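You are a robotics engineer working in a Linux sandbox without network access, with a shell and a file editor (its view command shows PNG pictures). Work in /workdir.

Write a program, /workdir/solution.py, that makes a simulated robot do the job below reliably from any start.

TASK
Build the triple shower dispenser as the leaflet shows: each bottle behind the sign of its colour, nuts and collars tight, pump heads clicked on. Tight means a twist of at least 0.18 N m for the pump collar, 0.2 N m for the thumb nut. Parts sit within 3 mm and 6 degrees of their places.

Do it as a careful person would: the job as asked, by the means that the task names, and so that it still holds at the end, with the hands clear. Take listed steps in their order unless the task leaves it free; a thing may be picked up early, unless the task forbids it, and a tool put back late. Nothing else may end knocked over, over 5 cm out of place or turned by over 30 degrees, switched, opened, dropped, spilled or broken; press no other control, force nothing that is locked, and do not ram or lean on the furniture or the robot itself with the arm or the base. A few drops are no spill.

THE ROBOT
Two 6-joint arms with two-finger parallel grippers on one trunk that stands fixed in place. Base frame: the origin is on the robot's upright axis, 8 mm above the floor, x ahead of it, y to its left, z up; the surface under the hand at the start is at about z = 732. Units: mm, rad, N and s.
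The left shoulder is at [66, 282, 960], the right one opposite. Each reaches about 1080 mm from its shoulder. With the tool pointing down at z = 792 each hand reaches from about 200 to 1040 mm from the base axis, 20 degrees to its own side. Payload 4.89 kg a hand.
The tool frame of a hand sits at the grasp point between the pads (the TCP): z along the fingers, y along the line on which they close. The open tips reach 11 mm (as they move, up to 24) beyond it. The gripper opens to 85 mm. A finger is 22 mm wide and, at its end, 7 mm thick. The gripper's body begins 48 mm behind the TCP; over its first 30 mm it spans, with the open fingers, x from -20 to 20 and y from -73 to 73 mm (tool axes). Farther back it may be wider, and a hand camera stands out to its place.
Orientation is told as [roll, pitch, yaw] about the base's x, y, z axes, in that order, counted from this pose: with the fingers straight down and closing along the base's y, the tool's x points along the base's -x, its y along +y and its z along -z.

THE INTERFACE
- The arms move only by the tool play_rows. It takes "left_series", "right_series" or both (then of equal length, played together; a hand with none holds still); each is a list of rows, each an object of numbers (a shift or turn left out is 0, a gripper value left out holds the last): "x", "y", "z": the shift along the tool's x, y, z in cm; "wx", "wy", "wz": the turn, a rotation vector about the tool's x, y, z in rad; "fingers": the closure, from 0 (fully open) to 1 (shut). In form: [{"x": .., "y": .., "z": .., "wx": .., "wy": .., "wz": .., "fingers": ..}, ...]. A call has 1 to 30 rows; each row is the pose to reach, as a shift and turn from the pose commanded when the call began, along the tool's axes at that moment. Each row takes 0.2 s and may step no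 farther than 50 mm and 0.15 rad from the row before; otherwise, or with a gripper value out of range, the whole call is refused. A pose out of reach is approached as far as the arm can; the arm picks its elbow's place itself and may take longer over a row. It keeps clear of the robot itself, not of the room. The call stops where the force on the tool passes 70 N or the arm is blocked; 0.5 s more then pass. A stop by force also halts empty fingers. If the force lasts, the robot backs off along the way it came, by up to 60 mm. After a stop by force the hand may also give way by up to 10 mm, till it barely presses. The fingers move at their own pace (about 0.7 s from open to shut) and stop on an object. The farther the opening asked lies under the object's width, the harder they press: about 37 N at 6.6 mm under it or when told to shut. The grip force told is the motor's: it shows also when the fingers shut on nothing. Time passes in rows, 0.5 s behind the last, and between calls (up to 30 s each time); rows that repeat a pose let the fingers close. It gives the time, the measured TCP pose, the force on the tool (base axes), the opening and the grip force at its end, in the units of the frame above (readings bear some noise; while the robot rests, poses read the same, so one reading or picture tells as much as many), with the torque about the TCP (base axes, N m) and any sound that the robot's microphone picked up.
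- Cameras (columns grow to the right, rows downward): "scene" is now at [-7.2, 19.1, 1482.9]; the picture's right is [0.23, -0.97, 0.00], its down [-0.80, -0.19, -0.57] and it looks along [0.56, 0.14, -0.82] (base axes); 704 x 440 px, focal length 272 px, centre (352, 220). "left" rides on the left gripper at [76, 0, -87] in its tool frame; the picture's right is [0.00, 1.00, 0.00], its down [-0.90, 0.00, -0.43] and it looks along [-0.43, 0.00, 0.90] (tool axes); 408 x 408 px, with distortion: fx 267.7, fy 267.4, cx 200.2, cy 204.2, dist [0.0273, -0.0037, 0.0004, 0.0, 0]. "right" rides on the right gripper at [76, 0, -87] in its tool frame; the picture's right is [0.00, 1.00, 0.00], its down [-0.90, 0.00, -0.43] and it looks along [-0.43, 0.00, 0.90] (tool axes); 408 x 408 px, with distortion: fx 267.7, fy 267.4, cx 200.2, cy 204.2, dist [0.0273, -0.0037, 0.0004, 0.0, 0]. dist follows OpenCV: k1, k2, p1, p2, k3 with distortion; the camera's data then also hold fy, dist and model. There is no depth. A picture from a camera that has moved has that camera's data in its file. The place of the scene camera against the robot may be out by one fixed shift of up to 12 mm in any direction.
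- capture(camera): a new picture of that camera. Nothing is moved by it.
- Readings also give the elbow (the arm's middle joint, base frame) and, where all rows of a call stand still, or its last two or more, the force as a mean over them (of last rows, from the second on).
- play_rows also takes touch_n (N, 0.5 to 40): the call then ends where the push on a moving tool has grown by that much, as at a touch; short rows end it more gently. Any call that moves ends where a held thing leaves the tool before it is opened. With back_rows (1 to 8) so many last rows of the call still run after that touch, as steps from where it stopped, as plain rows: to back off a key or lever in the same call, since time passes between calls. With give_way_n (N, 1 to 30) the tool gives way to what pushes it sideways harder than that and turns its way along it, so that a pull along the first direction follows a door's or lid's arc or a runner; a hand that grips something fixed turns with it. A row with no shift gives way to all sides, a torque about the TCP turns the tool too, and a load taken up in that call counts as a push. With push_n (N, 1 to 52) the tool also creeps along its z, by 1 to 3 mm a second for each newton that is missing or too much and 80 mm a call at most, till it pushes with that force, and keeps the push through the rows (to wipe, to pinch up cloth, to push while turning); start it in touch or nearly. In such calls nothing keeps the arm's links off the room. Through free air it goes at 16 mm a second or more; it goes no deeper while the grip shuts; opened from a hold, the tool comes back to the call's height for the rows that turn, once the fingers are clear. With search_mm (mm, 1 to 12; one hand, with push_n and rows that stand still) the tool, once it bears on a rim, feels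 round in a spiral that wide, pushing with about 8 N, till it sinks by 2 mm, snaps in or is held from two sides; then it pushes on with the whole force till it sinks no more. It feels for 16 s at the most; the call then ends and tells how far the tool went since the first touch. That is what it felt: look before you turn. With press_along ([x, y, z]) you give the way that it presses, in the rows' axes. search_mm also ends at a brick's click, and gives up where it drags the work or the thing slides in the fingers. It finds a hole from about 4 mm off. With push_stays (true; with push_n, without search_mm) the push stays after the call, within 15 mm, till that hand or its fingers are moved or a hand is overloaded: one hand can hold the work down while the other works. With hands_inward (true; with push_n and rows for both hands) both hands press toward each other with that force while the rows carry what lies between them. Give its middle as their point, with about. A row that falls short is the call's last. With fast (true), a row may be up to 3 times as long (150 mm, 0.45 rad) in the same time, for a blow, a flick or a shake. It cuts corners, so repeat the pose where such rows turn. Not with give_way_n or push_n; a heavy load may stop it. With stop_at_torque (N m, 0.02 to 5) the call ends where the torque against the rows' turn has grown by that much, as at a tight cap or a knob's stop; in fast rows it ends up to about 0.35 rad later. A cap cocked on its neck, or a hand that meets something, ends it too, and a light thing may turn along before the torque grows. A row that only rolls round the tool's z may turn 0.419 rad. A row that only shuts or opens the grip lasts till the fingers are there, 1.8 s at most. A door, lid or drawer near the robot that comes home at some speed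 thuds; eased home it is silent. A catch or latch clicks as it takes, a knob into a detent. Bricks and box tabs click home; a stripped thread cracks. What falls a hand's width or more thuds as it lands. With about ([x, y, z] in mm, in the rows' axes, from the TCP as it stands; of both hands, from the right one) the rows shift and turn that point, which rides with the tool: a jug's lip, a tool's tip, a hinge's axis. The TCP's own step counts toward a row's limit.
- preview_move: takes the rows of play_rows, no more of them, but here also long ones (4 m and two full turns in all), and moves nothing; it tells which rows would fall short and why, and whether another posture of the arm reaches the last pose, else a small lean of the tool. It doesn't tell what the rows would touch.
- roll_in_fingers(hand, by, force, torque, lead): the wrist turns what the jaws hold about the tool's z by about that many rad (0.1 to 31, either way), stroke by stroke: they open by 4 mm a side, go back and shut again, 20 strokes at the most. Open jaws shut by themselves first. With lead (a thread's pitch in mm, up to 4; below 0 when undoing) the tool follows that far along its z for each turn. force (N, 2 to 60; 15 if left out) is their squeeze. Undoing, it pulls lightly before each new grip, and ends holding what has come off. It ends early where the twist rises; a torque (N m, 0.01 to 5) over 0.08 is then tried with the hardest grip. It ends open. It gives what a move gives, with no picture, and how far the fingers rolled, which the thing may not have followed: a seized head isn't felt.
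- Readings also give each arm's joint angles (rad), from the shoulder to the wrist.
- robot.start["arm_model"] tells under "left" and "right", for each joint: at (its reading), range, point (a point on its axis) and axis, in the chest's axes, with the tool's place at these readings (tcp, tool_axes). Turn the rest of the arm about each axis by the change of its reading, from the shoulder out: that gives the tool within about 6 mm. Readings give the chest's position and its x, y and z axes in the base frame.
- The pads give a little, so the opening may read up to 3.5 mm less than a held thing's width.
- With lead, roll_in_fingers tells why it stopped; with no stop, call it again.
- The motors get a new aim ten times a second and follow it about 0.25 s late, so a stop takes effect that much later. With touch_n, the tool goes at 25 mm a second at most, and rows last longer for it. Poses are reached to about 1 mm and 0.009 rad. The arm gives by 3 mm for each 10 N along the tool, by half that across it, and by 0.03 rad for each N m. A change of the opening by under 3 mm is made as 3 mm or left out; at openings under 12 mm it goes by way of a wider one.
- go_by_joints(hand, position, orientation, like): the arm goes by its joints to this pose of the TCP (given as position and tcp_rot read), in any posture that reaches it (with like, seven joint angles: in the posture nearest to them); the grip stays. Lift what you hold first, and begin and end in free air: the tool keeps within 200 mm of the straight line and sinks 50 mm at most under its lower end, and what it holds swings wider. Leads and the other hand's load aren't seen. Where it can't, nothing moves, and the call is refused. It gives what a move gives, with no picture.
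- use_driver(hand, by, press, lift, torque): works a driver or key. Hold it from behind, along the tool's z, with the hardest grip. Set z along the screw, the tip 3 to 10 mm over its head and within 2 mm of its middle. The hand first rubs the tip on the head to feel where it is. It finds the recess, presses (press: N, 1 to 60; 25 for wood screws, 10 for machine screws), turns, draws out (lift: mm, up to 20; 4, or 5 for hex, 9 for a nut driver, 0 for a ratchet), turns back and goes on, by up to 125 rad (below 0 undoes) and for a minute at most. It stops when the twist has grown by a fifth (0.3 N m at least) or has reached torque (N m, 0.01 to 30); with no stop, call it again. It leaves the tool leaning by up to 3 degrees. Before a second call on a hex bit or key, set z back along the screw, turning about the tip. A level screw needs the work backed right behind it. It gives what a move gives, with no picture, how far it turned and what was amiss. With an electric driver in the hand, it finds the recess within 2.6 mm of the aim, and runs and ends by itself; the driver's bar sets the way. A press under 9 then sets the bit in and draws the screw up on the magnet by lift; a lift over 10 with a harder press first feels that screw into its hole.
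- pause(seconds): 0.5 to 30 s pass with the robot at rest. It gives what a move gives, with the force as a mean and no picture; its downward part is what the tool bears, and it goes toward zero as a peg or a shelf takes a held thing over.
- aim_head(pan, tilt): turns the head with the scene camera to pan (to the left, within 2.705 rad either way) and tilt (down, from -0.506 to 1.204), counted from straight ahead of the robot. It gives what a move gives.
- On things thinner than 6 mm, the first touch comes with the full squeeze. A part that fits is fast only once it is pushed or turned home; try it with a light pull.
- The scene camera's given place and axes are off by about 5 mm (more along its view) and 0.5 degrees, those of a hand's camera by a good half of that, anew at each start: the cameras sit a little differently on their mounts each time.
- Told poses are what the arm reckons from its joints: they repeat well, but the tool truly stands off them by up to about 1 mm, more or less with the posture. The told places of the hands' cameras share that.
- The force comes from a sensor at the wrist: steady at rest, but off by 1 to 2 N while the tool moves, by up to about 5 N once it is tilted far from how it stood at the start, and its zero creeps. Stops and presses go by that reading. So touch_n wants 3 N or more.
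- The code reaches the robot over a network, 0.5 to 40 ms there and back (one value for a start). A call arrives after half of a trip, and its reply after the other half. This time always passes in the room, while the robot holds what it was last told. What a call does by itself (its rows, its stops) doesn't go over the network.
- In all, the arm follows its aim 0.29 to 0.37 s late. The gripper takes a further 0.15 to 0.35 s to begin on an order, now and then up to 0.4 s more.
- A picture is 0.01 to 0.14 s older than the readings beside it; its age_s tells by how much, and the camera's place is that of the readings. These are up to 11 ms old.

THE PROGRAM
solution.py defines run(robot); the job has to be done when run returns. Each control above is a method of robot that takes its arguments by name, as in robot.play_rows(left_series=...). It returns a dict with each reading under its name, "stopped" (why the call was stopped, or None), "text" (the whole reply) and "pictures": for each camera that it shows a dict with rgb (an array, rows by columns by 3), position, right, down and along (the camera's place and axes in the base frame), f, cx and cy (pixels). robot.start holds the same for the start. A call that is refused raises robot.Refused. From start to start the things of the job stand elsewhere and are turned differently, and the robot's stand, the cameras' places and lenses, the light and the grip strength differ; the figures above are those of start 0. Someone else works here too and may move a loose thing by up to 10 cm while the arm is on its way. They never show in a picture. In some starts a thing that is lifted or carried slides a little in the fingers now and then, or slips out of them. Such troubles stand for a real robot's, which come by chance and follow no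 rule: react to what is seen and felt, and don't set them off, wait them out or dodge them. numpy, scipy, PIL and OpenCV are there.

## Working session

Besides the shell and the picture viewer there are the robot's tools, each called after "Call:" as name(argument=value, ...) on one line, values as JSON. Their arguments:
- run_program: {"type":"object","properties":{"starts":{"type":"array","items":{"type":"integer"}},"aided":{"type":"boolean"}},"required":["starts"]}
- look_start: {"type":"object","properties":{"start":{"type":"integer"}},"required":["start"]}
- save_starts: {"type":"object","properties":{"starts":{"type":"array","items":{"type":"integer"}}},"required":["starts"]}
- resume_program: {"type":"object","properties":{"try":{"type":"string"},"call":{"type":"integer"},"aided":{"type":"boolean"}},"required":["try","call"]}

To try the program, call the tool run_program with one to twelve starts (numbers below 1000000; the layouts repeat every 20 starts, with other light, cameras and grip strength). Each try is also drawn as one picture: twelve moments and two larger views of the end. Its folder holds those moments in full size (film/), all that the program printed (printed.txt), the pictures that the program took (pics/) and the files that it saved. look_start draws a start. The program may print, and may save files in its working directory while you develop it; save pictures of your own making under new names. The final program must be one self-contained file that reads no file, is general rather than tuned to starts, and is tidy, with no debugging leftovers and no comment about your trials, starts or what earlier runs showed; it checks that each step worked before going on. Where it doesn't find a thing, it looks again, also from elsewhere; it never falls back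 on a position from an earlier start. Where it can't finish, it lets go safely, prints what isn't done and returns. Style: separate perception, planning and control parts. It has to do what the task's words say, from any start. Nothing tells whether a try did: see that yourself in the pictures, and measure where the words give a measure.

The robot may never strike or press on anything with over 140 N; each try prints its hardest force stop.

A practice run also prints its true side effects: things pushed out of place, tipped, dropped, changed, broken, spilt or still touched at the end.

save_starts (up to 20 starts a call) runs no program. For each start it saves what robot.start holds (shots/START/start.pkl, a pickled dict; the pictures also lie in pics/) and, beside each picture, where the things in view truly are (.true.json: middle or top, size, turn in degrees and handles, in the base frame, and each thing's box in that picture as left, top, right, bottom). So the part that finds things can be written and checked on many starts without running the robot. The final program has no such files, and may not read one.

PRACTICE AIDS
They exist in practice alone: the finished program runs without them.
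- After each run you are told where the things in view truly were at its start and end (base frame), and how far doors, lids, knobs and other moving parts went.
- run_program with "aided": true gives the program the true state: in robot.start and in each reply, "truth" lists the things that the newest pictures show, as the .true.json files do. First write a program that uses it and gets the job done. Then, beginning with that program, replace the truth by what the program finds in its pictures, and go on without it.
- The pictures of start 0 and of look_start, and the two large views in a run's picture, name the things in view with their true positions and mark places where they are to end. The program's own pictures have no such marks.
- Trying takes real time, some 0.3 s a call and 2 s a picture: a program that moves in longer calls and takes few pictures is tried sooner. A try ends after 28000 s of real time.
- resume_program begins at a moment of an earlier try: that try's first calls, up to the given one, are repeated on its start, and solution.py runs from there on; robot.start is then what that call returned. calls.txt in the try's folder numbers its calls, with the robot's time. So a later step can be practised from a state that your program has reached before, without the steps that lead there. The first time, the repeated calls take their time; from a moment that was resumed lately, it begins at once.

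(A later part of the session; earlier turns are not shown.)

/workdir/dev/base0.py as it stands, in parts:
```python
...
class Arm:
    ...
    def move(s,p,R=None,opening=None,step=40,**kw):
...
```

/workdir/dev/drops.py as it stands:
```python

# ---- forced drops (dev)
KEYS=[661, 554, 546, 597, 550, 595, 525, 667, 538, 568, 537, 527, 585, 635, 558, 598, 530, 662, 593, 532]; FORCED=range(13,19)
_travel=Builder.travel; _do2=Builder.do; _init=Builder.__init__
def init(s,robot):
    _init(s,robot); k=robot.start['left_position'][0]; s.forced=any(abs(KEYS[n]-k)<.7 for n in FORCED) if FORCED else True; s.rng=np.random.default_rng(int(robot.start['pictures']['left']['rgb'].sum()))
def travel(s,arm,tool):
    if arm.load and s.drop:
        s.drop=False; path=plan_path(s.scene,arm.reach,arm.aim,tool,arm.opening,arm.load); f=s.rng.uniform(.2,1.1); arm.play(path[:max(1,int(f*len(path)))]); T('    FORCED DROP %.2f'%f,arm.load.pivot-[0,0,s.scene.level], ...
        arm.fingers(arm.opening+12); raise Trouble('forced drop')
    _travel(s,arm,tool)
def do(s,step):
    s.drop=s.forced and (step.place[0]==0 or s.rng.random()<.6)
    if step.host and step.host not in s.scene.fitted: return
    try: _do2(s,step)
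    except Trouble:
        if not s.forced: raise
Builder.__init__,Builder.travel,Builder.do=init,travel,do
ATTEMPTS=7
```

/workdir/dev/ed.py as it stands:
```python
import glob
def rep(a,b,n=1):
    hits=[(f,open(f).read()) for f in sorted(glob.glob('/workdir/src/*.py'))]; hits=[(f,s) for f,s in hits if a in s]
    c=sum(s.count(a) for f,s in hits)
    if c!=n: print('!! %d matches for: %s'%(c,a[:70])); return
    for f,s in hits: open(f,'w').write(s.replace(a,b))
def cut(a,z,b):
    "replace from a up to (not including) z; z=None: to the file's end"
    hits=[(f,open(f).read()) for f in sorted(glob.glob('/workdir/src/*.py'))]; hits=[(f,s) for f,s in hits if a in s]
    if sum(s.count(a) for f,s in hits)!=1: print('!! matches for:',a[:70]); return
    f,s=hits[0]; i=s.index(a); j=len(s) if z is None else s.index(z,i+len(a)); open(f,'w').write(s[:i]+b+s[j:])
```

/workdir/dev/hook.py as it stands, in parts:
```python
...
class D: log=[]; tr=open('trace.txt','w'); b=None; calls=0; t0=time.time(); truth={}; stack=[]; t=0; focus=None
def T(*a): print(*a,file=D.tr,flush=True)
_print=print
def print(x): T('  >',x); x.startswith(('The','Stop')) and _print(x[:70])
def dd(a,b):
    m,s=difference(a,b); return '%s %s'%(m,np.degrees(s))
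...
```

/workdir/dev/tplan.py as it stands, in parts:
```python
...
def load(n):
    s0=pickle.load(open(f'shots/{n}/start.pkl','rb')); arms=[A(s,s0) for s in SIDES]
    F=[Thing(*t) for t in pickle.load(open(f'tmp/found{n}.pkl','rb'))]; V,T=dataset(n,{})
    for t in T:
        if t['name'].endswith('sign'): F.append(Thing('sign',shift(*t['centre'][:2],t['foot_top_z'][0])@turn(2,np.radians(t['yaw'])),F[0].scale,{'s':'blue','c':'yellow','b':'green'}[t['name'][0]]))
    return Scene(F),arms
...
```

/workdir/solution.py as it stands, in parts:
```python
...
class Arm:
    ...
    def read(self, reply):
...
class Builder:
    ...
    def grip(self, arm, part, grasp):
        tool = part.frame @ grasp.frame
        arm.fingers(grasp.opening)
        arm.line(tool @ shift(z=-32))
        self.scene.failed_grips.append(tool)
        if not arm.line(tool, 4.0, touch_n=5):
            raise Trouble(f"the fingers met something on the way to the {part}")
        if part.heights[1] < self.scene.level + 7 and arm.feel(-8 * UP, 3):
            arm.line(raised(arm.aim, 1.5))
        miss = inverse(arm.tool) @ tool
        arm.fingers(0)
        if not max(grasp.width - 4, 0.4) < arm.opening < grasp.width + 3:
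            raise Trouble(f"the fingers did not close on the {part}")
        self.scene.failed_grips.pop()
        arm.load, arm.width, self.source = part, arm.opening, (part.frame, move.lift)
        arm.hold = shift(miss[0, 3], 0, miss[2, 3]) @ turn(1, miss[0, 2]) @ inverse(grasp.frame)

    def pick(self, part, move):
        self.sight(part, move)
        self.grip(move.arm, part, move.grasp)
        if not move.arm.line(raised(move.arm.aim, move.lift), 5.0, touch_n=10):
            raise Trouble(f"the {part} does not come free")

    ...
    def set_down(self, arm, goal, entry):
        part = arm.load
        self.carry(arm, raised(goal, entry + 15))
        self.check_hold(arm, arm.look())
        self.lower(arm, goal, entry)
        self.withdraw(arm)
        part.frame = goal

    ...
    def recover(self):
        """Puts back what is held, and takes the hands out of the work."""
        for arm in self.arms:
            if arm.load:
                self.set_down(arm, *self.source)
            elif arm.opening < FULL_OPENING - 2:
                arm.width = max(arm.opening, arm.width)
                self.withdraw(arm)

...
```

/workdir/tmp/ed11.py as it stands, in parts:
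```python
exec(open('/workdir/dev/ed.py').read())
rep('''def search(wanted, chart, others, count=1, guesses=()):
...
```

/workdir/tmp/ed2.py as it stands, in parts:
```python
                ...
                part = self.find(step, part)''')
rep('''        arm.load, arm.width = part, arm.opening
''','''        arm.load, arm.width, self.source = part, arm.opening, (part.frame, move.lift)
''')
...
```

```bash
cd /workdir && cat src/70_arm.py src/45_find.py
```

```text
# =============================================================================
# CONTROL: one arm
# =============================================================================
POSE_SCATTER = np.diag([0.35] * 3 + [0.003] * 3) ** 2


class Trouble(Exception):
    """A step did not work out."""


class Arm:
    def __init__(self, robot, side):
        self.robot, self.side, self.calibration = robot, side, Calibration()
        self.reach = Reach(robot.start["arm_model"][side], np.array(robot.start["chest position"]))
        self.load, self.hold, self.width = None, None, 0.0
        self.read(robot.start)
        self.told_aim, self.doubt, self.resting = self.told, 0.1 * POSE_SCATTER, True

    @property
    def tool(self):
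        return self.calibration.offset @ self.told

    @property
    def aim(self):
        return self.calibration.offset @ self.told_aim

    @aim.setter
    def aim(self, tool):
        self.told_aim = inverse(self.calibration.offset) @ tool

    def read(self, reply):
        def value(name):
            return np.array(reply[f"{self.side}_{name}"], float)

        self.told = pose(value("position"), Rotation.from_euler("xyz", value("tcp_rot")).as_matrix()) @ TOOL_DOWN
        self.force, self.opening = value("contact_force"), float(value("opening"))
        self.stopped, self.heard = reply["stopped"] or "", str(reply.get("heard", ""))
        if self.load:
            self.load.frame = self.tool @ self.hold

    def check_load(self):
        if self.load and ("left the tool" in self.stopped or self.opening < max(self.width - 5, 0.3 * self.width)):
            lost, self.load = self.load, None
            raise Trouble(f"the {lost} slipped out of the fingers")

    def rows(self, poses, opening=None):
        rows = []
        for target in poses:
            step = inverse(self.aim) @ target
            values = np.r_[step[:3, 3] / 10, Rotation.from_matrix(step[:3, :3]).as_rotvec()]
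            rows.append(dict(zip(("x", "y", "z", "wx", "wy", "wz"), values.tolist())))
            if opening is not None:
                rows[-1]["fingers"] = float(np.clip(1 - opening / FULL_OPENING, 0, 1))
        return {f"{self.side}_series": rows}

    def play(self, poses, opening=None, **options):
        """Runs through the poses, a row each; tells whether the last was reached without a stop."""
        for first in range(0, len(poses), 30):
            batch, start = poses[first:first + 30], self.aim
            self.read(self.robot.play_rows(**self.rows(batch, opening), **options))
            self.aim, self.resting = batch[-1], False
            move = self.aim[:3, 3] - start[:3, 3]
            lever = np.block([[np.eye(3), np.cross(move, np.eye(3))], [np.zeros((3, 3)), np.eye(3)]])
            self.doubt = lever @ self.doubt @ lever.T
            if "on the row's line" in self.stopped:
                self.aim = nudged(self.aim, unit(move) * (unit(move) @ difference(self.aim, self.tool)[0]))
                self.doubt[:3, :3] += 0.2 * np.outer(unit(move), unit(move))
            elif self.stopped or {"push_n", "give_way_n"} & set(options):
                self.lose_aim()
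            self.check_load()
            if self.stopped:
                return False
        return True

    def line(self, tool, step=10.0, **options):
        reached = self.play(straight(self.aim, tool, step), **options)
        self.rest()
        return reached

    def feel(self, move, force=4.0):
        """Moves slowly by a vector; tells whether something was touched on the way."""
        return not self.line(nudged(self.aim, move), 3.0, touch_n=force)

    def push_down(self, force, **options):
        self.play([self.aim] * 8, push_n=force, press_along=(-self.aim[2, :3]).tolist(), **options)

    def roll(self, angle, lead, **options):
        """Turns what is between the fingers and lets go of it; tells why the turning stopped."""
        self.load = None
        self.read(self.robot.roll_in_fingers(hand=self.side, by=angle, force=15, lead=float(np.sign(angle) * lead), **options))
        self.lose_aim()
        return self.stopped

    def fingers(self, opening):
        self.load = None
        if abs(opening - self.opening) > 1:
            self.play([self.aim], opening)
            self.rest()

    def lose_aim(self):
        self.aim, self.doubt, self.resting = self.tool, 4 * POSE_SCATTER, False

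    def rest(self):
        """Lets the arm settle. Rows count from the commanded pose, so its estimate is corrected by the reading."""
        if not self.resting:
            self.read(self.robot.pause(seconds=0.5))
            self.resting = True
            miss = np.r_[difference(self.aim, self.tool)]
            if length(miss[:3]) > 3 or length(miss[3:]) > 0.03:
                self.doubt = 1000 * POSE_SCATTER
            gain = self.doubt @ np.linalg.inv(self.doubt + POSE_SCATTER)
            self.aim = nudged(self.aim, *np.split(gain @ miss, 2))
            self.doubt = self.doubt - gain @ self.doubt + 0.01 * POSE_SCATTER

    def look(self):
        self.rest()
        picture = self.robot.capture(camera=self.side)["pictures"][self.side]
        return View(picture, self.told, self.opening, self.calibration)


# =============================================================================
# PERCEPTION: finding the things
# =============================================================================
TABLE_GUESS = 738.0
TABLE_AREA = (200, -650), (1200, 800)
KIT = ([("rack", None, 1), ("holder", None, 1), ("bar", None, 1)] + [("bottle", colour, 1) for colour in COLOUR_ORDER]
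       + [("tray", None, 1), ("collar", None, 3), ("nut", None, 2), ("head", None, 3), ("board", None, 1), ("insert", None, 3)])


def find_stand(views, pads):
    """Finds the stand and calibrates the cameras on it; None where it is not seen."""
    chart = Chart(views, TABLE_GUESS, (250, -450), (1100, 550), 4.0)
    places = [(score, Thing("stand", frame, scale)) for scale in np.arange(0.92, 1.09, 0.04)
              for score, frame in chart.candidates(Thing("stand", shift(z=TABLE_GUESS), scale), 1)]
    calibrations = [pair.view.calibration for pair in pads]
    rough, results = [dict(vars(calibration)) for calibration in calibrations], []

    def restore(states):
        for calibration, state in zip(calibrations, states):
            vars(calibration).update(state)

    for (_, guess), angle in itertools.product(ranked(places)[:2], (0, PI)):
        restore(rough)
        stand = guess.at(guess.frame @ turn(2, angle))
        calibrate(stand, views, pads, (8, 6, 4, 3, 2))
        results.append((agreement(stand, views), stand, [dict(vars(calibration)) for calibration in calibrations]))
    _, stand, states = ranked(results + [(0.55, None, rough)])[0]
    restore(states)
    return stand


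def find_leaflet(stand, views):
    """The leaflet leans behind the stand, where the pictures show the most print on white."""
    def print_on_white(view):
        light, patch = np.log(cv2.GaussianBlur(view.rgb.mean(2), (0, 0), 0.8) + 10), np.ones((9, 9), np.uint8)
        ink = cv2.morphologyEx(light, cv2.MORPH_BLACKHAT, patch) > 0.1
        paper = cv2.dilate(view.paints[PAINTS.index("pale")], patch)
        return ((ramp(cv2.blur(ink * paper * view.clear, (21, 21)), 0, 0.1) - 0.5) * view.clear).astype(np.float32)

    prints = [print_on_white(view) for view in views]
    sheet = np.array([(across, up, up) for across in np.linspace(-1, 1, 16) for up in np.linspace(0, 1, 10)])
    sheet = sheet * SHAPES["leaflet"].corners.max(0)
    best = np.r_[stand.position[:2] + (270, 0), -PI / 2, 0.98]
    for spans, counts in (((210, 400, 0.4, 0), (15, 17, 7, 1)), ((24, 36, 0.1, 0.08), (5, 5, 5, 5)),
                          ((8, 12, 0.03, 0.03), (5, 5, 3, 5))):
        grid = best + list(itertools.product(*(np.linspace(-span, span, count) for span, count in zip(spans, counts))))
        x, y, yaw, scale = grid.T[..., None]
        flat = (sheet[:, 0] + 1j * sheet[:, 1]) * scale * np.exp(1j * yaw) + x + 1j * y
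        points = np.stack([flat.real, flat.imag, stand.position[2] + sheet[:, 2] * scale], -1)
        values = np.array([sample(image, view.project(points)[0]) for view, image in zip(views, prints)])
        best = grid[(values.sum(0) / ((values != 0).sum(0) + 0.3) * scale ** 2).mean(1).argmax()]
    leaflet = Thing("leaflet", shift(*best[:2], stand.position[2]) @ turn(2, best[2]), best[3])
    fit(leaflet, views, (0, 20, 0, 0, 0, 0.05), [stand], axes=leaflet.frame[:3, :3])
    return leaflet


def ranked(scored):
    return sorted(scored, key=lambda item: -item[0])


def nearest_views(thing, views):
    return sorted(views, key=lambda view: length(view.eye - thing.pivot) - 300 * view.sees(view.project(thing.pivot)[0]))[:4]


def settle(thing, views, others, level):
    """Polishes a fit. Other starts, a free height and a tilt are taken where they suit better. Gives likeness and thing."""
    def tried(frame, freedom, reaches, doubt):
        trial = thing.at(frame)
        fit(trial, views, freedom, others, reaches)
        return (likeness(trial, views, others) - doubt) * (trial.heights[0] > level - 2.5), trial

    best = likeness(thing, views, others), thing
    if SYMMETRY.get(thing.kind, 2) == 2:
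        for direction in unit(np.cross(UP, thing.frame[:3, 0])), thing.frame[:3, 0]:
            best = ranked([best] + [tried(nudged(best[1].frame, direction * way), ON_TABLE, (3, 2, 2), 0.002)
                                    for way in (-9, -6, -3, 3, 6, 9)])[0]
    if thing.kind in ("nut", "collar"):
        flipped = nudged(thing.frame, spin=PI * thing.frame[:3, 0], about=thing.pivot)
        best = ranked([best, tried(flipped, ON_TABLE, MEDIUM, 0.02 * thing.frame[2, 2])])[0]
    if thing.kind in RESTS:
        for freedom, doubt in ((UPRIGHT, 0.004), (ANY_WAY, 0.04)):
            best = ranked([best] + [tried(best[1].frame, freedom, reaches, doubt) for reaches in (FINE, MEDIUM, WIDE)])[0]
    return best


def right_way_up(sign, views):
    """Turns the model of a fallen sign so that the print lies in its upper half."""
    lighter = 0.0
    for view in views:
        facing = unit(sign.to_local(view.eye))[1]
        bands = [[(x, 2 * np.sign(facing), 14 + way * z) for x in range(-19, 20) for z in (2.5, 3.7, 4.9)] for way in (1, -1)]
        pixels = view.project(sign.to_base(bands))[0]
        shown = (sample(view.paints[paint_index(sign)], pixels) > 0.3).all(0)
        upper, lower = np.log(sample(view.rgb, pixels).mean(2) + 3)
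        lighter += facing ** 2 * shown @ np.clip(upper - lower, -0.3, 0.3)
    if lighter > 0:
        sign.frame = sign.place(z=28) @ turn(1, PI)


def tumbled_rests(kind):
    """Attitudes and heights in which a part may have come to lie on or against other things."""
    turns = np.arange(0, 2 * PI / SYMMETRY[kind], PI / 4)
    downs = [(np.sin(tilt) * np.cos(angle), np.sin(tilt) * np.sin(angle), -np.cos(tilt))
             for tilt in np.arange(1, 8) * PI / 8 for angle in turns]
    return list(itertools.product([-UP, UP] + downs, (0, 10, 20, 33, 100)))


def search(wanted, chart, others, count=1, guesses=(), tumbled=False):
    """The likeliest things of the wanted kind on a chart that are none of the others, each with its likeness."""
    def stands_free(thing, neighbours, overlap=2.5):
        return all(thing.gap(other) > -overlap for other in neighbours if {thing.kind, other.kind} not in NESTED) and not any(
            other.kind == "leaflet" and (abs(other.to_local(thing.pivot) - (0, 300, 0)) < (220, 300, 300)).all()
            for other in neighbours)

    fixture, seats = SEATS.get(wanted.kind, (None, ()))
    frames = list(guesses) + [other.place(*seat) for other in others if other.kind == fixture for seat in seats]
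    for index, (down, height) in enumerate(RESTS.get(wanted.kind, [(-UP, 0)])):
        places = chart.candidates(wanted.resting(down, chart.level + height * wanted.scale), count + 12)
        frames += [frame for _, frame in places if stands_free(wanted.at(frame), others)][:count + 2 * (index == 0)]
    if tumbled:
        places = ranked([place for down, height in tumbled_rests(wanted.kind)
                         for place in chart.candidates(wanted.resting(down, chart.level + height * wanted.scale), 5)])
        frames += itertools.islice((frame for _, frame in places if stands_free(wanted.at(frame), others, 6.0)), 40)
    rough = []
    for thing in map(wanted.at, frames):
        views = nearest_views(thing, chart.views)
        fit(thing, views, ANY_WAY if tumbled else ON_TABLE, others, WIDE[2:] if tumbled else (6, 4, 3, 2))
        if stands_free(thing, others, 4.0) and not any(length(thing.pivot - other.pivot) < 2
                                                       and abs(thing.frame[2, 2] - other.frame[2, 2]) < 0.01 for _, other, _ in rough):
            rough.append((likeness(thing, views, others) + 0.02 * thing.frame[2, 2], thing, views))
    found = []
    settled = [settle(thing, views, others, chart.level) for _, thing, views in ranked(rough)[:2 * count + 1]]
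    for score, thing in ranked([(score + 0.02 * (thing.frame[2, 2] - 1), thing) for score, thing in settled]):
        if len(found) < count and stands_free(thing, others + [other for _, other in found]):
            found.append((score, thing))
    return found


def find_kit(stand, views):
    """All that the views show on the table."""
    things = [stand, find_leaflet(stand, views)]
    chart = Chart(views, stand.position[2], *TABLE_AREA, 3.0)
    for kind, colour, count in KIT:
        found = [result for scale in ((0.88, 0.94, 1.0) if kind == "board" else (stand.scale,))
                 for result in search(Thing(kind, np.eye(4), scale, colour), chart, things, count)]
        things += [thing for score, thing in ranked(found)[:count] if score > 0.3]
    bars = [thing for thing in things if thing.kind == "bar" and thing.position[2] > chart.level + 8]
    return things + [Thing("trestle", bar.place(z=-15.6), stand.scale) for bar in bars]
```

```bash
cd /workdir && cat src/30_vision.py src/40_search.py
```

```text
# =============================================================================
# PERCEPTION: the models' edges are matched with edges in the hand cameras' pictures
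# =============================================================================
ON_TABLE = np.array([20, 20, 0, 0, 0, 0.5])
UPRIGHT = np.array([20, 20, 10, 0, 0, 0.5])
ANY_WAY = np.array([20, 20, 10, 0.3, 0.3, 0.5])
WIDE, MEDIUM, FINE = (20, 14, 10, 7, 5, 3, 2, 2), (8, 5, 3, 2, 2), (3, 2, 2)
PAINTS = ("dark", "blue", "green", "yellow", "wood", "pale")
PAINT_OF = {"stand": "dark", "collar": "dark", "head": "dark", "pads": "dark", "nut": "yellow", "rack": "wood", "holder": "wood",
            "board": "wood", "trestle": "wood", "tray": "pale", "bar": "pale", "insert": "pale", "leaflet": "pale"}


class Calibration:
    """How a hand's camera truly sits on its mount, and how far the hand stands off its told place."""

    def __init__(self):
        self.mount, self.offset = np.eye(4), np.eye(4)


class View:
    """A picture from a hand camera, with the places of the camera and of its hand."""

    def __init__(self, picture, told_tool, opening, calibration):
        self.picture, self.told_tool, self.opening, self.calibration = picture, told_tool, opening, calibration
        self.rgb = np.asarray(picture["rgb"], np.float32)
        axes = np.column_stack([picture[key] for key in ("right", "down", "along")])
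        self.told = pose(picture["position"], Rotation.from_matrix(axes).as_matrix())
        self.focal = np.array([picture["f"], picture.get("fy", picture["f"])])
        self.centre = np.array([picture["cx"], picture["cy"]])
        self.distortion = np.array(picture.get("dist", np.zeros(5)), float)
        self.mask_gripper()

    def mask_gripper(self):
        self.clear = np.zeros(self.rgb.shape[:2], np.uint8)
        self.clear[3:-3, 3:-3] = 1
        for corners in fingers_and_palm(self.opening):
            outline = cv2.convexHull(self.project(apply(self.tool, corners))[0].round().astype(np.int32))
            cv2.fillConvexPoly(self.clear, outline, 0)
            cv2.polylines(self.clear, [outline], True, 0, 5)
        black = np.median(self.rgb[self.clear == 0], axis=0) + 3
        self.white = black / black.mean() * np.percentile(self.rgb[self.clear > 0].mean(1), 80)

    @property
    def camera(self):
        return self.calibration.offset @ self.told @ self.calibration.mount

    @property
    def tool(self):
        return self.calibration.offset @ self.told_tool

    @property
    def eye(self):
        return self.camera[:3, 3]

    def project(self, points):
        """Pixels and depths of points given in the base frame."""
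        local = apply(inverse(self.camera), points)
        flat = local[..., :2] / np.maximum(local[..., 2:], 5.0)
        return self._distort(flat) * self.focal + self.centre, local[..., 2]

    def _distort(self, flat):
        k1, k2, p1, p2, k3 = self.distortion
        x, y = flat[..., 0], flat[..., 1]
        r2 = np.minimum(x * x + y * y, 2.0)
        radial = 1 + r2 * (k1 + r2 * (k2 + r2 * k3))
        return np.stack([x * radial + 2 * p1 * x * y + p2 * (r2 + 2 * x * x),
                         y * radial + p1 * (r2 + 2 * y * y) + 2 * p2 * x * y], -1)

    def rays(self, pixels):
        seen = flat = (np.asarray(pixels, float) - self.centre) / self.focal
        for _ in range(4):
            flat = flat + seen - self._distort(flat)
        return np.concatenate([flat, np.ones_like(flat[..., :1])], -1) @ self.camera[:3, :3].T

    def on_level(self, pixels, z):
        rays = self.rays(pixels)
        return self.eye + rays * (z - self.eye[2]) / np.minimum(rays[..., 2:], -1e-3)

    def sees(self, pixels):
        """Whether pixels lie in the picture and off the gripper."""
        columns = np.clip(pixels[..., 0].round().astype(int), 0, self.clear.shape[1] - 1)
        rows = np.clip(pixels[..., 1].round().astype(int), 0, self.clear.shape[0] - 1)
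        return self.clear[rows, columns] > 0

    def tones(self):
        """The picture with its hues smoothed and strengthened."""
        grey = self.rgb.mean(2, keepdims=True)
        return grey + 2.6 * cv2.GaussianBlur(self.rgb - grey, (0, 0), 0.8)

    def paints(self):
        """How well each pixel suits each paint, from 0 to 1. The gripper gives the white balance."""
        red, green, blue = np.moveaxis(np.log((cv2.GaussianBlur(self.rgb, (0, 0), 0.7) + 3) / self.white), -1, 0)
        warm, gold, light = red - green, green - blue, (red + green + blue) / 3
        grey = ramp(np.hypot(warm, gold), 0.42, 0.27)
        return np.stack([grey * ramp(light, -0.3, -0.6),
                         ramp(warm + gold, -0.2, -0.4) * ramp(gold, 0, -0.1),
                         ramp(warm, -0.15, -0.3) * ramp(gold, -0.05, 0.1),
                         ramp(2 * gold - warm, 0.45, 0.8) * ramp(warm, -0.15, -0.05),
                         ramp(warm + gold, 0.25, 0.45) * ramp(warm, 0.02, 0.12),
                         grey * ramp(light, -0.9, -0.55)]).astype(np.float32)


def ramp(value, zero, one):
    return np.clip((value - zero) / (one - zero), 0, 1)


def sample(image, pixels):
    pixels = np.asarray(pixels, np.float32)
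    return cv2.remap(image, pixels[..., 0], pixels[..., 1], cv2.INTER_LINEAR, borderMode=cv2.BORDER_REPLICATE)


def paint_index(thing):
    return PAINTS.index(thing.colour or PAINT_OF[thing.kind])


class Outline:
    """The edge points of a thing that one view shows."""

    def __init__(self, thing, view, others=(), masked=True):
        shape, eye = thing.shape, thing.to_local(view.eye)
        sight = eye - shape.points
        front_a, front_b = (sight * shape.normal_a).sum(1) > 0, (sight * shape.normal_b).sum(1) > 0
        index = np.flatnonzero((front_a != front_b) | (shape.sharp & front_a))
        points = thing.to_base(shape.points[index])
        pixels, depth = view.project(points)
        keep = (depth > 20) & (view.sees(pixels) if masked else True)
        if keep.any():
            keep[keep] = ~shape.hides(eye, shape.points[index[keep]])
        for other in others:
            if other is not thing and keep.any():
                keep[keep] = ~other.hides(view.eye, points[keep])
        index, points, pixels, depth = index[keep], points[keep], pixels[keep], depth[keep]
        axes = thing.frame[:3, :3]
        along = view.project(points + 0.5 * shape.tangents[index] @ axes.T)[0] - pixels
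        normals = unit(along)[:, ::-1] * (1, -1)
        outward = view.project(points + 0.5 * (shape.normal_a + shape.normal_b)[index] @ axes.T)[0] - pixels
        self.normals = normals * np.where((normals * outward).sum(1) < 0, -1, 1)[:, None]
        self.index, self.points, self.pixels, self.depth = index, points, pixels, depth
        self.thing, self.view, self.rim = thing, view, (front_a != front_b)[index]
        self.sizes = 2 * length(along) * shape.sizes[index] * thing.scale

    def gradients(self):
        """How many pixels each point moves along its normal for a shift of 1 mm along each base axis."""
        flat = (self.pixels - self.view.centre) / self.view.focal
        local = np.column_stack([self.normals, -(self.normals * flat).sum(1)])
        return (local * self.view.focal[0] / self.depth[:, None]) @ self.view.camera[:3, :3].T

    def match(self, reach):
        """For each point the best edge within reach: its offset (pixels), its strength, and how well its paints suit."""
        if not len(self.points):
            return np.zeros((3, 0))
        steps = np.arange(-np.ceil(2 * reach) - 5, np.ceil(2 * reach) + 6) / 2
        line = self.pixels[:, None] + steps[:, None] * self.normals[:, None]
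        aside = (self.normals[:, ::-1] * (1, -1))[:, None]
        tones = sum(sample(self.view.tones, line[:, 2:-2] + way * aside) for way in (-1.8, 0, 1.8)) / 3
        strength = length(tones[:, 4:] - tones[:, :-4]) / np.sqrt(3)
        before, here, after = strength[:, :-2], strength[:, 1:-1], strength[:, 2:]
        steps = steps[5:-5]
        worth = np.sqrt(here) * np.exp(-0.7 * (steps / reach) ** 2) * ((here >= before) & (here > after))
        suits = np.ones_like(worth)
        if reach > 3:
            paint = sample(self.view.paints[paint_index(self.thing)], line)
            suits = 0.12 + 0.88 * self.rim[:, None] * paint[:, :-10] * (1 - 0.8 * paint[:, 10:])
        worth = worth * suits
        best = np.arange(len(worth)), worth.argmax(1)
        bend = np.maximum(2 * here[best] - before[best] - after[best], 1e-6)
        offsets = steps[best[1]] + np.clip(0.25 * (after[best] - before[best]) / bend, -0.25, 0.25)
        return offsets, here[best] * (worth[best] > 0), suits[best]

    def evidence(self, reach):
        """The offsets to the picture's edges, with a robust weight for each."""
        offsets, strength, suits = self.match(reach)
        trust = suits * strength ** 2 / (strength ** 2 + 10.0 ** 2) / (1 + (offsets / (0.38 * reach)) ** 2)
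        return offsets, trust * self.sizes * np.where(self.rim, 1.0, 0.5)


def fit(thing, views, freedom, others=(), reaches=MEDIUM, axes=None, riders=()):
    """Moves a thing, with all that rides on it, onto its edges in the views.

    The freedom tells how far it may be off, in mm and rad, along and about the given axes (else the base's).
    """
    axes = np.eye(3) if axes is None else axes
    freedom, moved = np.asarray(freedom, float), np.zeros(6)
    for reach in reaches:
        normal, pull = np.eye(6), -moved
        pivot = thing.pivot
        for view, member in itertools.product(views, (thing, *riders)):
            outline = Outline(member, view, others)
            offsets, weights = outline.evidence(reach)
            gradients = outline.gradients()
            rows = np.hstack([gradients @ axes, np.cross(outline.points - pivot, gradients) @ axes]) * freedom
            normal = normal + 0.5 * rows.T @ (rows * weights[:, None])
            pull = pull + 0.5 * rows.T @ (weights * offsets)
        step = np.linalg.solve(normal, pull)
        moved = moved + step
        move, spin = (step * freedom).reshape(2, 3) @ axes.T
        if SYMMETRY.get(thing.kind) == ANY_TURN:
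            spin = spin - thing.frame[:3, 2] * (thing.frame[:3, 2] @ spin)
        for member in (thing, *riders):
            member.frame = nudged(member.frame, move, spin, pivot)
    return agreement(thing, views, others, riders)


def agreement(thing, views, others=(), riders=()):
    """The share of a thing's visible outline that lies on edges in the pictures."""
    found, total = 0.0, 10.0
    for view, member in itertools.product(views, (thing, *riders)):
        outline = Outline(member, view, others)
        offsets, strength, _ = outline.match(2.5)
        sizes = outline.sizes * np.where(outline.rim, 1.0, 0.3)
        found += sizes @ (np.clip(strength / 6 - 0.3, 0, 1) * np.exp(-0.5 * (offsets / 0.9) ** 2))
        total += sizes.sum()
    return found / total


# =============================================================================
# PERCEPTION: searching the table, and calibrating the cameras
# =============================================================================
DIRECTIONS = 8


def likeness(thing, views, others=()):
    """How well a thing's outline and paint agree with the views, from 0 to 1."""
    found, total = 0.0, 1e-6
    for view in views:
        outline = Outline(thing, view, others)
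        if outline.rim.any():
            inside = [(outline.pixels - way * outline.normals)[outline.rim] for way in (2, 4)]
            found += outline.sizes[outline.rim] @ sample(view.paints[paint_index(thing)], inside).max(0)
            total += outline.sizes[outline.rim].sum()
    return agreement(thing, views, others) * ramp(found / total, 0.0, 0.5)


class Chart:
    """Maps of a part of the table at several heights: edges by direction, and paints, merged from several views."""

    def __init__(self, views, level, low, high, cell):
        self.views, self.level, self.low, self.cell = views, level, np.array(low, float), cell
        self.size = np.ceil((np.array(high) - low) / cell).astype(int)
        self.margin = round(120 / cell)
        self.features = [self._features(view) for view in views]
        self.layers = {}

    def _features(self, view):
        xs, ys = (self.low[i] + self.cell * np.arange(-self.margin, self.size[i] + self.margin) for i in (0, 1))
        points = np.stack(np.broadcast_arrays(xs, ys[:, None], self.level), -1)
        pixels, depth = view.project(points)
        rgb = sample(cv2.GaussianBlur(view.rgb, (0, 0), 0.7), pixels)
        tone = np.log(rgb + 0.25 * view.white.astype(np.float32))
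        tone = 2 * tone - tone.mean(2, keepdims=True)
        dx, dy = cv2.Sobel(tone, -1, 1, 0, scale=0.25), cv2.Sobel(tone, -1, 0, 1, scale=0.25)
        xx, xy, yy = ((a * b).mean(2) for a, b in ((dx, dx), (dx, dy), (dy, dy)))
        angles = np.arange(DIRECTIONS, dtype=np.float32) * 2 * PI / DIRECTIONS
        edges = ((xx - yy)[..., None] * np.cos(angles) + 2 * xy[..., None] * np.sin(angles))
        edges = np.maximum(edges / (xx + yy + 0.06 ** 2)[..., None], 0) ** 2
        edges = 0.5 * edges + 0.5 * cv2.dilate(edges, None)
        weight = cv2.erode((view.sees(pixels) & (depth > 30)).astype(np.uint8), None) * (
            (view.eye[2] - self.level) / length(points - view.eye) ** 2 * 400) ** 3
        return (np.dstack([edges, *(sample(paint, pixels) for paint in view.paints), np.ones_like(xx)]) * weight[..., None]).astype(np.float32)

    def layer(self, height):
        height = 6 * round(height / 6)
        if height not in self.layers:
            total = 0
            for view, features in zip(self.views, self.features):
                zoom = (view.eye[2] - self.level) / (view.eye[2] - self.level - height)
                offset = (view.eye[:2] - self.low) / self.cell * (1 - zoom) + self.margin
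                total = total + cv2.warpAffine(features, np.column_stack([np.eye(2) * zoom, offset]),
                                               self.size.tolist(), flags=cv2.INTER_LINEAR | cv2.WARP_INVERSE_MAP)
            maps = np.moveaxis(255 * total[..., :-1] / (total[..., -1:] + 0.002), -1, 0).astype(np.uint8)
            maps[:, [0, -1]] = maps[:, :, [0, -1]] = 0
            self.layers[height] = maps
        return self.layers[height]

    def probes(self, thing, count=60):
        """Points on the thing's outline as seen from above, with their normals and a point just inside each."""
        shape, axes = thing.shape, thing.frame[:3, :3]
        up_a, up_b = shape.normal_a @ axes[2] > 0.05, shape.normal_b @ axes[2] > 0.05
        index = np.flatnonzero(((up_a != up_b) | (shape.sharp & up_a)) & (abs(shape.tangents @ axes[2]) < 0.95))
        index = index[~shape.hides(thing.to_local(thing.pivot + 3000 * UP), shape.points[index])]
        edges = np.cumsum(shape.sizes[index])
        index = index[np.searchsorted(edges, (np.arange(count) * 0.618 % 1) * edges[-1])]
        inside = shape.points[index] - 1.8 * (shape.normal_a + shape.normal_b)[index]
        normals = bearing(shape.tangents[index] @ axes.T) + PI / 2
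        return thing.to_base(shape.points[index]), normals, thing.to_base(inside), shape.owner[index] >= 0

    def candidates(self, thing, count):
        """The likeliest places of a thing that keeps its height and tilt, but may be anywhere and turned any way."""
        points, normals, insides, solid = self.probes(thing)
        middle = thing.pivot
        extent = length((points - middle)[:, :2]).max()
        paint = DIRECTIONS + paint_index(thing)
        first = np.argmax(solid)
        painted = self.layer(insides[first, 2] - self.level)[paint] > 50
        found = []
        for yaw in np.linspace(0, 2 * PI, int(np.ceil(2 * PI * extent / (1.6 * self.cell))), endpoint=False):
            spin = turn(2, yaw)[:2, :2] / self.cell
            direction = np.round((normals + yaw) / PI * DIRECTIONS).astype(int) % DIRECTIONS

            def lookup(point, channel):
                column, row = np.clip(cells + np.round(spin @ (point - middle)[:2]).astype(int), 0, self.size - 1).T
                return self.layer(point[2] - self.level)[channel, row, column] / 255

            cells = np.argwhere(painted & (self.layer(points[first, 2] - self.level)[direction[first]] > 25))[:, ::-1]
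            cells = cells - np.round(spin @ (points[first] - middle)[:2]).astype(int)
            edge_sum, paint_sum = np.zeros((2, len(cells)))
            for i in range(len(points)):
                edge_sum += lookup(points[i], direction[i])
                paint_sum += lookup(insides[i], paint) if solid[i] else 0
                if i in (7, 19, len(points) - 1):
                    best = np.argsort(-edge_sum * (paint_sum + 1))[:{7: 1500, 19: 200}.get(i, 8 * count)]
                    cells, edge_sum, paint_sum = cells[best], edge_sum[best], paint_sum[best]
            scores = edge_sum / len(points) * np.sqrt(paint_sum / solid.sum())
            found.append(np.column_stack([scores, self.low + cells * self.cell, np.full(len(cells), yaw)]))
        found, places = np.vstack(found), []
        while len(found) and len(places) < count:
            score, x, y, yaw = found[found[:, 0].argmax()]
            places.append((score, nudged(thing.frame, (x - middle[0], y - middle[1], 0), yaw * UP, middle)))
            found = found[(length(found[:, 1:3] - (x, y)) > 12)]
        return places


class Pads:
    """The edges of a hand's open finger pads, in a blend of several of its pictures that washes out the scene."""
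    SHAPE = Shape([block(11, 3.5, -25, 11, y=y) for y in (-46.05, 46.05)], step=1.0)

    def __init__(self, views):
        first, blend = views[0], np.percentile([view.rgb for view in views], 70, axis=0)
        self.view = View(dict(first.picture, rgb=blend), first.told_tool, first.opening, first.calibration)

    def outline(self):
        outline = Outline(Thing("pads", self.view.tool, 1.0, shape=self.SHAPE), self.view, masked=False)
        x, y, z = self.SHAPE.points[outline.index].T
        outline.sizes = outline.sizes * (outline.rim & (abs(y) < 43) & (z > -22) & ((abs(x) < 8) | (z < 8)))
        return outline

    def rough_mount(self):
        """Tries all shifts of the camera for the one that has the pads' outline dark inside and light outside."""
        view = self.view
        view.calibration.mount = np.eye(4)
        outline = self.outline()
        points, normals = outline.points[outline.sizes > 0], outline.normals[outline.sizes > 0]
        shifts = np.array(list(itertools.product(np.arange(-10, 10.1, 0.8), repeat=3)))
        pixels = view.project(points - (shifts @ view.camera[:3, :3].T)[:, None])[0]
        light = np.log(view.rgb.mean(2) + 5)
        contrast = np.minimum(sample(light, pixels + 2 * normals) - sample(light, pixels - 2 * normals), 0.8)
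        view.calibration.mount = pose(shifts[contrast.sum(1).argmax()])


def calibrate(stand, views, pads, reaches):
    """Adjusts the stand's place and size, the cameras' mounts and the offset between the arms together."""
    freedom = np.r_[5, 5, 10, 0.1, 0.05, 1, 1, 1, np.tile([3, 3, 3, 0.007, 0.007, 0.007], 2)]
    hands = {pair.view.calibration: (sign, slice(first, first + 6)) for pair, sign, first in zip(pads, (1, -1), (8, 14))}
    for reach in reaches:
        normal, pull = np.eye(20), np.zeros(20)
        pull[5:8] = -pads[0].view.calibration.offset[:3, 3]
        for index, outline in enumerate([Outline(stand, view) for view in views] + [pair.outline() for pair in pads]):
            on_stand, view = index < len(views), outline.view
            offsets, weights = outline.evidence(reach if on_stand else min(reach, 3))
            gradients, axes, (sign, columns) = outline.gradients(), view.camera[:3, :3], hands[view.calibration]
            rows = np.zeros((len(offsets), 20))
            rows[:, columns] = -np.hstack([gradients @ axes, np.cross(outline.points - view.eye, gradients) @ axes])
            if on_stand:
                levers = outline.points - stand.position
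                rows[:, :8] = np.column_stack([gradients, np.cross(levers, gradients)[:, 2],
                                               (levers * gradients).sum(1), -sign * gradients])
            rows, weights = rows * freedom, weights * (1 if on_stand else 10)
            normal += rows.T @ (rows * weights[:, None])
            pull += rows.T @ (weights * offsets)
        step = np.linalg.solve(normal, pull) * freedom
        stand.frame = nudged(stand.frame, step[:3], step[3] * UP)
        stand.scale *= 1 + step[4]
        for calibration, (sign, columns) in hands.items():
            calibration.offset = nudged(calibration.offset, sign * step[5:8])
            calibration.mount = calibration.mount @ nudged(np.eye(4), *np.split(step[columns], 2))
```

```bash
cd /workdir && cat > dev/names.py <<'E'
import symtable,builtins,sys,ast
src=open('/workdir/solution.py').read(); top=symtable.symtable(src,'s','exec')
defined={s.get_name() for s in top.get_symbols() if s.is_assigned() or s.is_imported() or s.is_namespace()}|set(dir(builtins))
used=set()
def walk(t):
    for s in t.get_symbols():
        if s.is_global() and s.is_referenced():
            used.add(s.get_name())
            if s.get_name() not in defined: print('UNDEFINED',s.get_name(),'in',t.get_name(),t.get_lineno())
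    for c in t.get_children(): walk(c)
walk(top)
if len(sys.argv)==1:
    print('unused:',sorted(defined-set(dir(builtins))-used-{'run'}))
    tree=ast.parse(src); attrs={n.attr for n in ast.walk(tree) if isinstance(n,ast.Attribute) and isinstance(n.ctx,ast.Load)}
    print('unused methods:',[f.name for c in tree.body if isinstance(c,ast.ClassDef) for f in c.body if isinstance(f,ast.FunctionDef) and f.name not in attrs and f.name[:2]!='__'])
E
cat > dev/build.sh <<'E'
#!/bin/bash
# usage: dev/build.sh [extra dev files]  -> solution.py
cd /workdir; cat src/*.py "$@" > solution.py; python3 dev/names.py "$@"; rm -rf __pycache__
E
python3 - <<'E'
exec(open('/workdir/dev/ed.py').read())
rep("        arm.load, arm.width, self.source = part, arm.opening, (part.frame, move.lift)\n","        arm.load, arm.width = part, arm.opening\n")
rep("""        self.grip(move.arm, part, move.grasp)
        if not""","""        self.source = part.frame, move.lift
        self.grip(move.arm, part, move.grasp)
        if not""")
rep("""            if arm.load:
                self.set_down(arm, *self.source)""","""            if arm.load and arm.load is not self.scene.stand:
                self.set_down(arm, *self.source)""")
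s=open('/workdir/dev/hook.py').read()
s=s.replace("def T(*a): print(*a,file=D.tr,flush=True)\n_print=print\n","_print=print\ndef T(*a): _print(*a,file=D.tr,flush=True)\n")
open('/workdir/dev/hook.py','w').write(s)
E
dev/build.sh; dev/build.sh dev/hook.py dev/drops.py; cat dev/sec.sh; ls shots/2; python3 -c "
import json,glob
for f in glob.glob('shots/2/**/*scene*.true.json',recursive=True):
    d=json.load(open(f)); d=d if isinstance(d,list) else d.get('things',d)
    for t in d: print(t['name'],t.get('centre'),t.get('size'))
"
```

```text
unused: []
unused methods: ['on_level']
#!/bin/bash
# dev/sec.sh RUN 'step name' [maxlines]
awk -v s="== $2" 'index($0,"== ")==1{p=(index($0,s)==1)} p' /workdir/runs/$1/trace.txt | sed 's/  */ /g;s/array//g;s/np.float64//g;s/; the commanded pose is now the measured one//;s/\[ /[/g;s/ \]/]/g' | cut -c1-${W:-170} | head -${3:-40}
pics
start.pkl
dispenser stand [806.0, 96.0, 795.0] [268.0, 138.0, 119.0]
drip tray [936.0, 341.0, 745.0] [191.0, 31.0, 19.0]
square bottle [805.0, 389.0, 792.0] [48.0, 48.0, 113.0]
shampoo sign [708.0, 259.0, 754.0] [48.0, 4.0, 27.0]
pump insert [928.0, -119.0, 808.0] [23.0, 23.0, 128.0]
square bottle [758.0, 521.0, 792.0] [48.0, 48.0, 113.0]
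conditioner sign [735.0, 386.0, 754.0] [48.0, 4.0, 27.0]
pump insert [932.0, -171.0, 808.0] [23.0, 23.0, 128.0]
square bottle [822.0, 271.0, 792.0] [48.0, 48.0, 113.0]
body wash sign [722.0, 322.0, 754.0] [48.0, 4.0, 27.0]
pump insert [936.0, -224.0, 808.0] [23.0, 23.0, 128.0]
locking bar [604.0, 105.0, 752.0] [264.0, 42.0, 5.0]
pump collar [818.0, -28.0, 743.0] [30.0, 30.0, 16.0]
pump head [694.0, -97.0, 756.0] [23.0, 63.0, 22.0]
pump collar [863.0, -185.0, 743.0] [30.0, 30.0, 16.0]
pump head [684.0, -153.0, 756.0] [23.0, 63.0, 22.0]
```

Call:
run_program(starts=[2], aided=true)

```text
start 2: the program ran to its end; ended at 2487 s after 1143 calls; force stops 0; side effects: disp head is still touched; picture: runs/021_start2/film.png
truly, at the start (base frame, mm): dispenser stand middle [806.0, 96.0, 795.0], turned 179.0 degrees; drip tray middle [936.0, 341.0, 745.0], turned -84.0 degrees; square bottle middle [805.0, 389.0, 792.0], turned -96.0 degrees; shampoo sign middle [708.0, 259.0, 754.0], turned -102.0 degrees; pump insert middle [928.0, -119.0, 808.0], turned -85.0 degrees; square bottle middle [758.0, 521.0, 792.0], turned -111.0 degrees; conditioner sign middle [735.0, 386.0, 754.0], turned -102.0 degrees; pump insert middle [932.0, -171.0, 808.0], turned -85.0 degrees; square bottle middle [822.0, 271.0, 792.0], turned -93.0 degrees; body wash sign middle [722.0, 322.0, 754.0], turned -102.0 degrees; pump insert middle [936.0, -224.0, 808.0], turned -85.0 degrees; locking bar middle [604.0, 105.0, 752.0], turned -84.0 degrees; pump collar middle [818.0, -28.0, 743.0], turned 92.0 degrees; pump head middle [694.0, -97.0, 756.0], turned -101.0 degrees; pump collar middle [863.0, -185.0, 743.0], turned 81.0 degrees; pump head middle [684.0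, -153.0, 756.0], turned -101.0 degrees
truly, at the end (base frame, mm): dispenser stand middle [773.0, 88.0, 795.0], turned -179.0 degrees; drip tray middle [773.0, 112.0, 754.0], turned -179.0 degrees; square bottle middle [836.0, 56.0, 801.0], turned -89.0 degrees; shampoo sign middle [836.0, 148.0, 758.0], turned -179.0 degrees; pump insert middle [836.0, 56.0, 826.0], turned -75.0 degrees; square bottle middle [774.0, 55.0, 801.0], turned -179.0 degrees; conditioner sign middle [773.0, 147.0, 758.0], turned -179.0 degrees; pump insert middle [774.0, 55.0, 826.0], turned -74.0 degrees; square bottle middle [710.0, 55.0, 801.0], turned -89.0 degrees; body wash sign middle [709.0, 147.0, 758.0], turned -179.0 degrees; pump insert middle [709.0, 55.0, 826.0], turned -77.0 degrees; locking bar middle [773.0, 54.0, 836.0], turned 1.0 degrees; pump collar middle [836.0, 56.0, 854.0], turned 33.0 degrees; pump head middle [774.0, 74.0, 895.0], turned -178.0 degrees; pump collar middle [710.0, 55.0, 854.0], turned 24.0 degrees; pump head middle [366.0, 684.0, 1123.0], turned -43.0 degrees
Stopped, as the middle head could not be fitted. Not done: middle head
The hands are not parked, as the left arm fell short.
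```

```bash
cd /workdir && grep -E '^==|!!|END' runs/021_start2/trace.txt | cut -c1-150 | head -70; dev/sec.sh 021_start2 'left head' 70
```

```text
== tray view 18 call 84 t 161 real 118
== blue sign view 32 call 147 t 271 real 189
  !! the blue sign slipped out of the fingers in pick [view 37 call 171]
== yellow sign view 46 call 220 t 379 real 252
== green sign view 55 call 263 t 442 real 292
== blue bottle view 64 call 307 t 519 real 353
== yellow bottle view 70 call 341 t 569 real 384
== green bottle view 76 call 375 t 616 real 411
== bar view 82 call 409 t 664 real 443
== left nut view 88 call 443 t 713 real 477
== right nut view 94 call 482 t 917 real 688
== left insert view 100 call 523 t 1125 real 926
== middle insert view 106 call 558 t 1177 real 967
== right insert view 112 call 593 t 1232 real 1009
== left collar view 118 call 628 t 1291 real 1053
== middle collar view 124 call 663 t 1410 real 1202
== right collar view 130 call 698 t 1530 real 1359
== left head view 136 call 731 t 1640 real 1506
== middle head view 142 call 787 t 1729 real 1597
  !! the head did not click in press [view 146 call 831]
  !! the head does not come free in pick [view 151 call 862]
  !! the head was not found in find [view 174 call 947]
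  !! the stand is not where it was in track_stand [view 178 call 969]
  !! the head does not go in in insert [view 196 call 1062]
  !! the head does not go in in insert [view 206 call 1132]
  !! the middle head could not be fitted in do [view 206 call 1132]
  !! the left arm fell short in travel [view 206 call 1134]
END t 2487 real 2719 calls 1143
== left head view 136 call 731 t 1640 real 1506
 pick left at [693.4 -213.9 6.5] up 0 cost 0.0 tilt 0 lift 30 
 sight [-0.8 0.6 1.7] [0. 0. 0.1] like 0.86 0.87
 held 22.8/22.4 t1674.6
 hold 0.88 [0. 0.1 1.2] [0.1 0.2 0.] true [0.2 57.6 31.9]
 hold 0.83 [0. 0. 1.1] [-0.1 -0.5 -0.] true [-201.2 -148.1 159.6]
 stand 0.72 [0.6 -0.1 0.] [-0. 0. 0.]
 lower True [-0. -0.2 7.6] [0.2 -0.3 -0.1] [0.9 -0.5 -1.3]
 push (12,) {} [0. 0.1 -0.5] [0.1 -0.1 0.] [-0.2 0.4 11.4] 
 push (20,) {} [-0.1 0. -0.1] [0.1 -0.2 0.] [-1. 0.9 19.5] 
 push (30,) {} [-0.1 0. -2.4] [-0.1 -0.4 0.] [-0.4 0.7 29.5] 
 ~ t1713.4 | heard snap open 0.0 [838.5 86.4 925.1] [-1.6 1.4 39.7]
 push (40,) {} [0.2 -0.1 -4.2] [-0. -0.2 0.] [-1.6 1.4 39.7] heard: snap
 stand 0.73 [-0.1 0. 0.] [0. -0. -0.1]
 verify 0.79 [0.6 0. -1.4] [-0. 0. 0.9]
```

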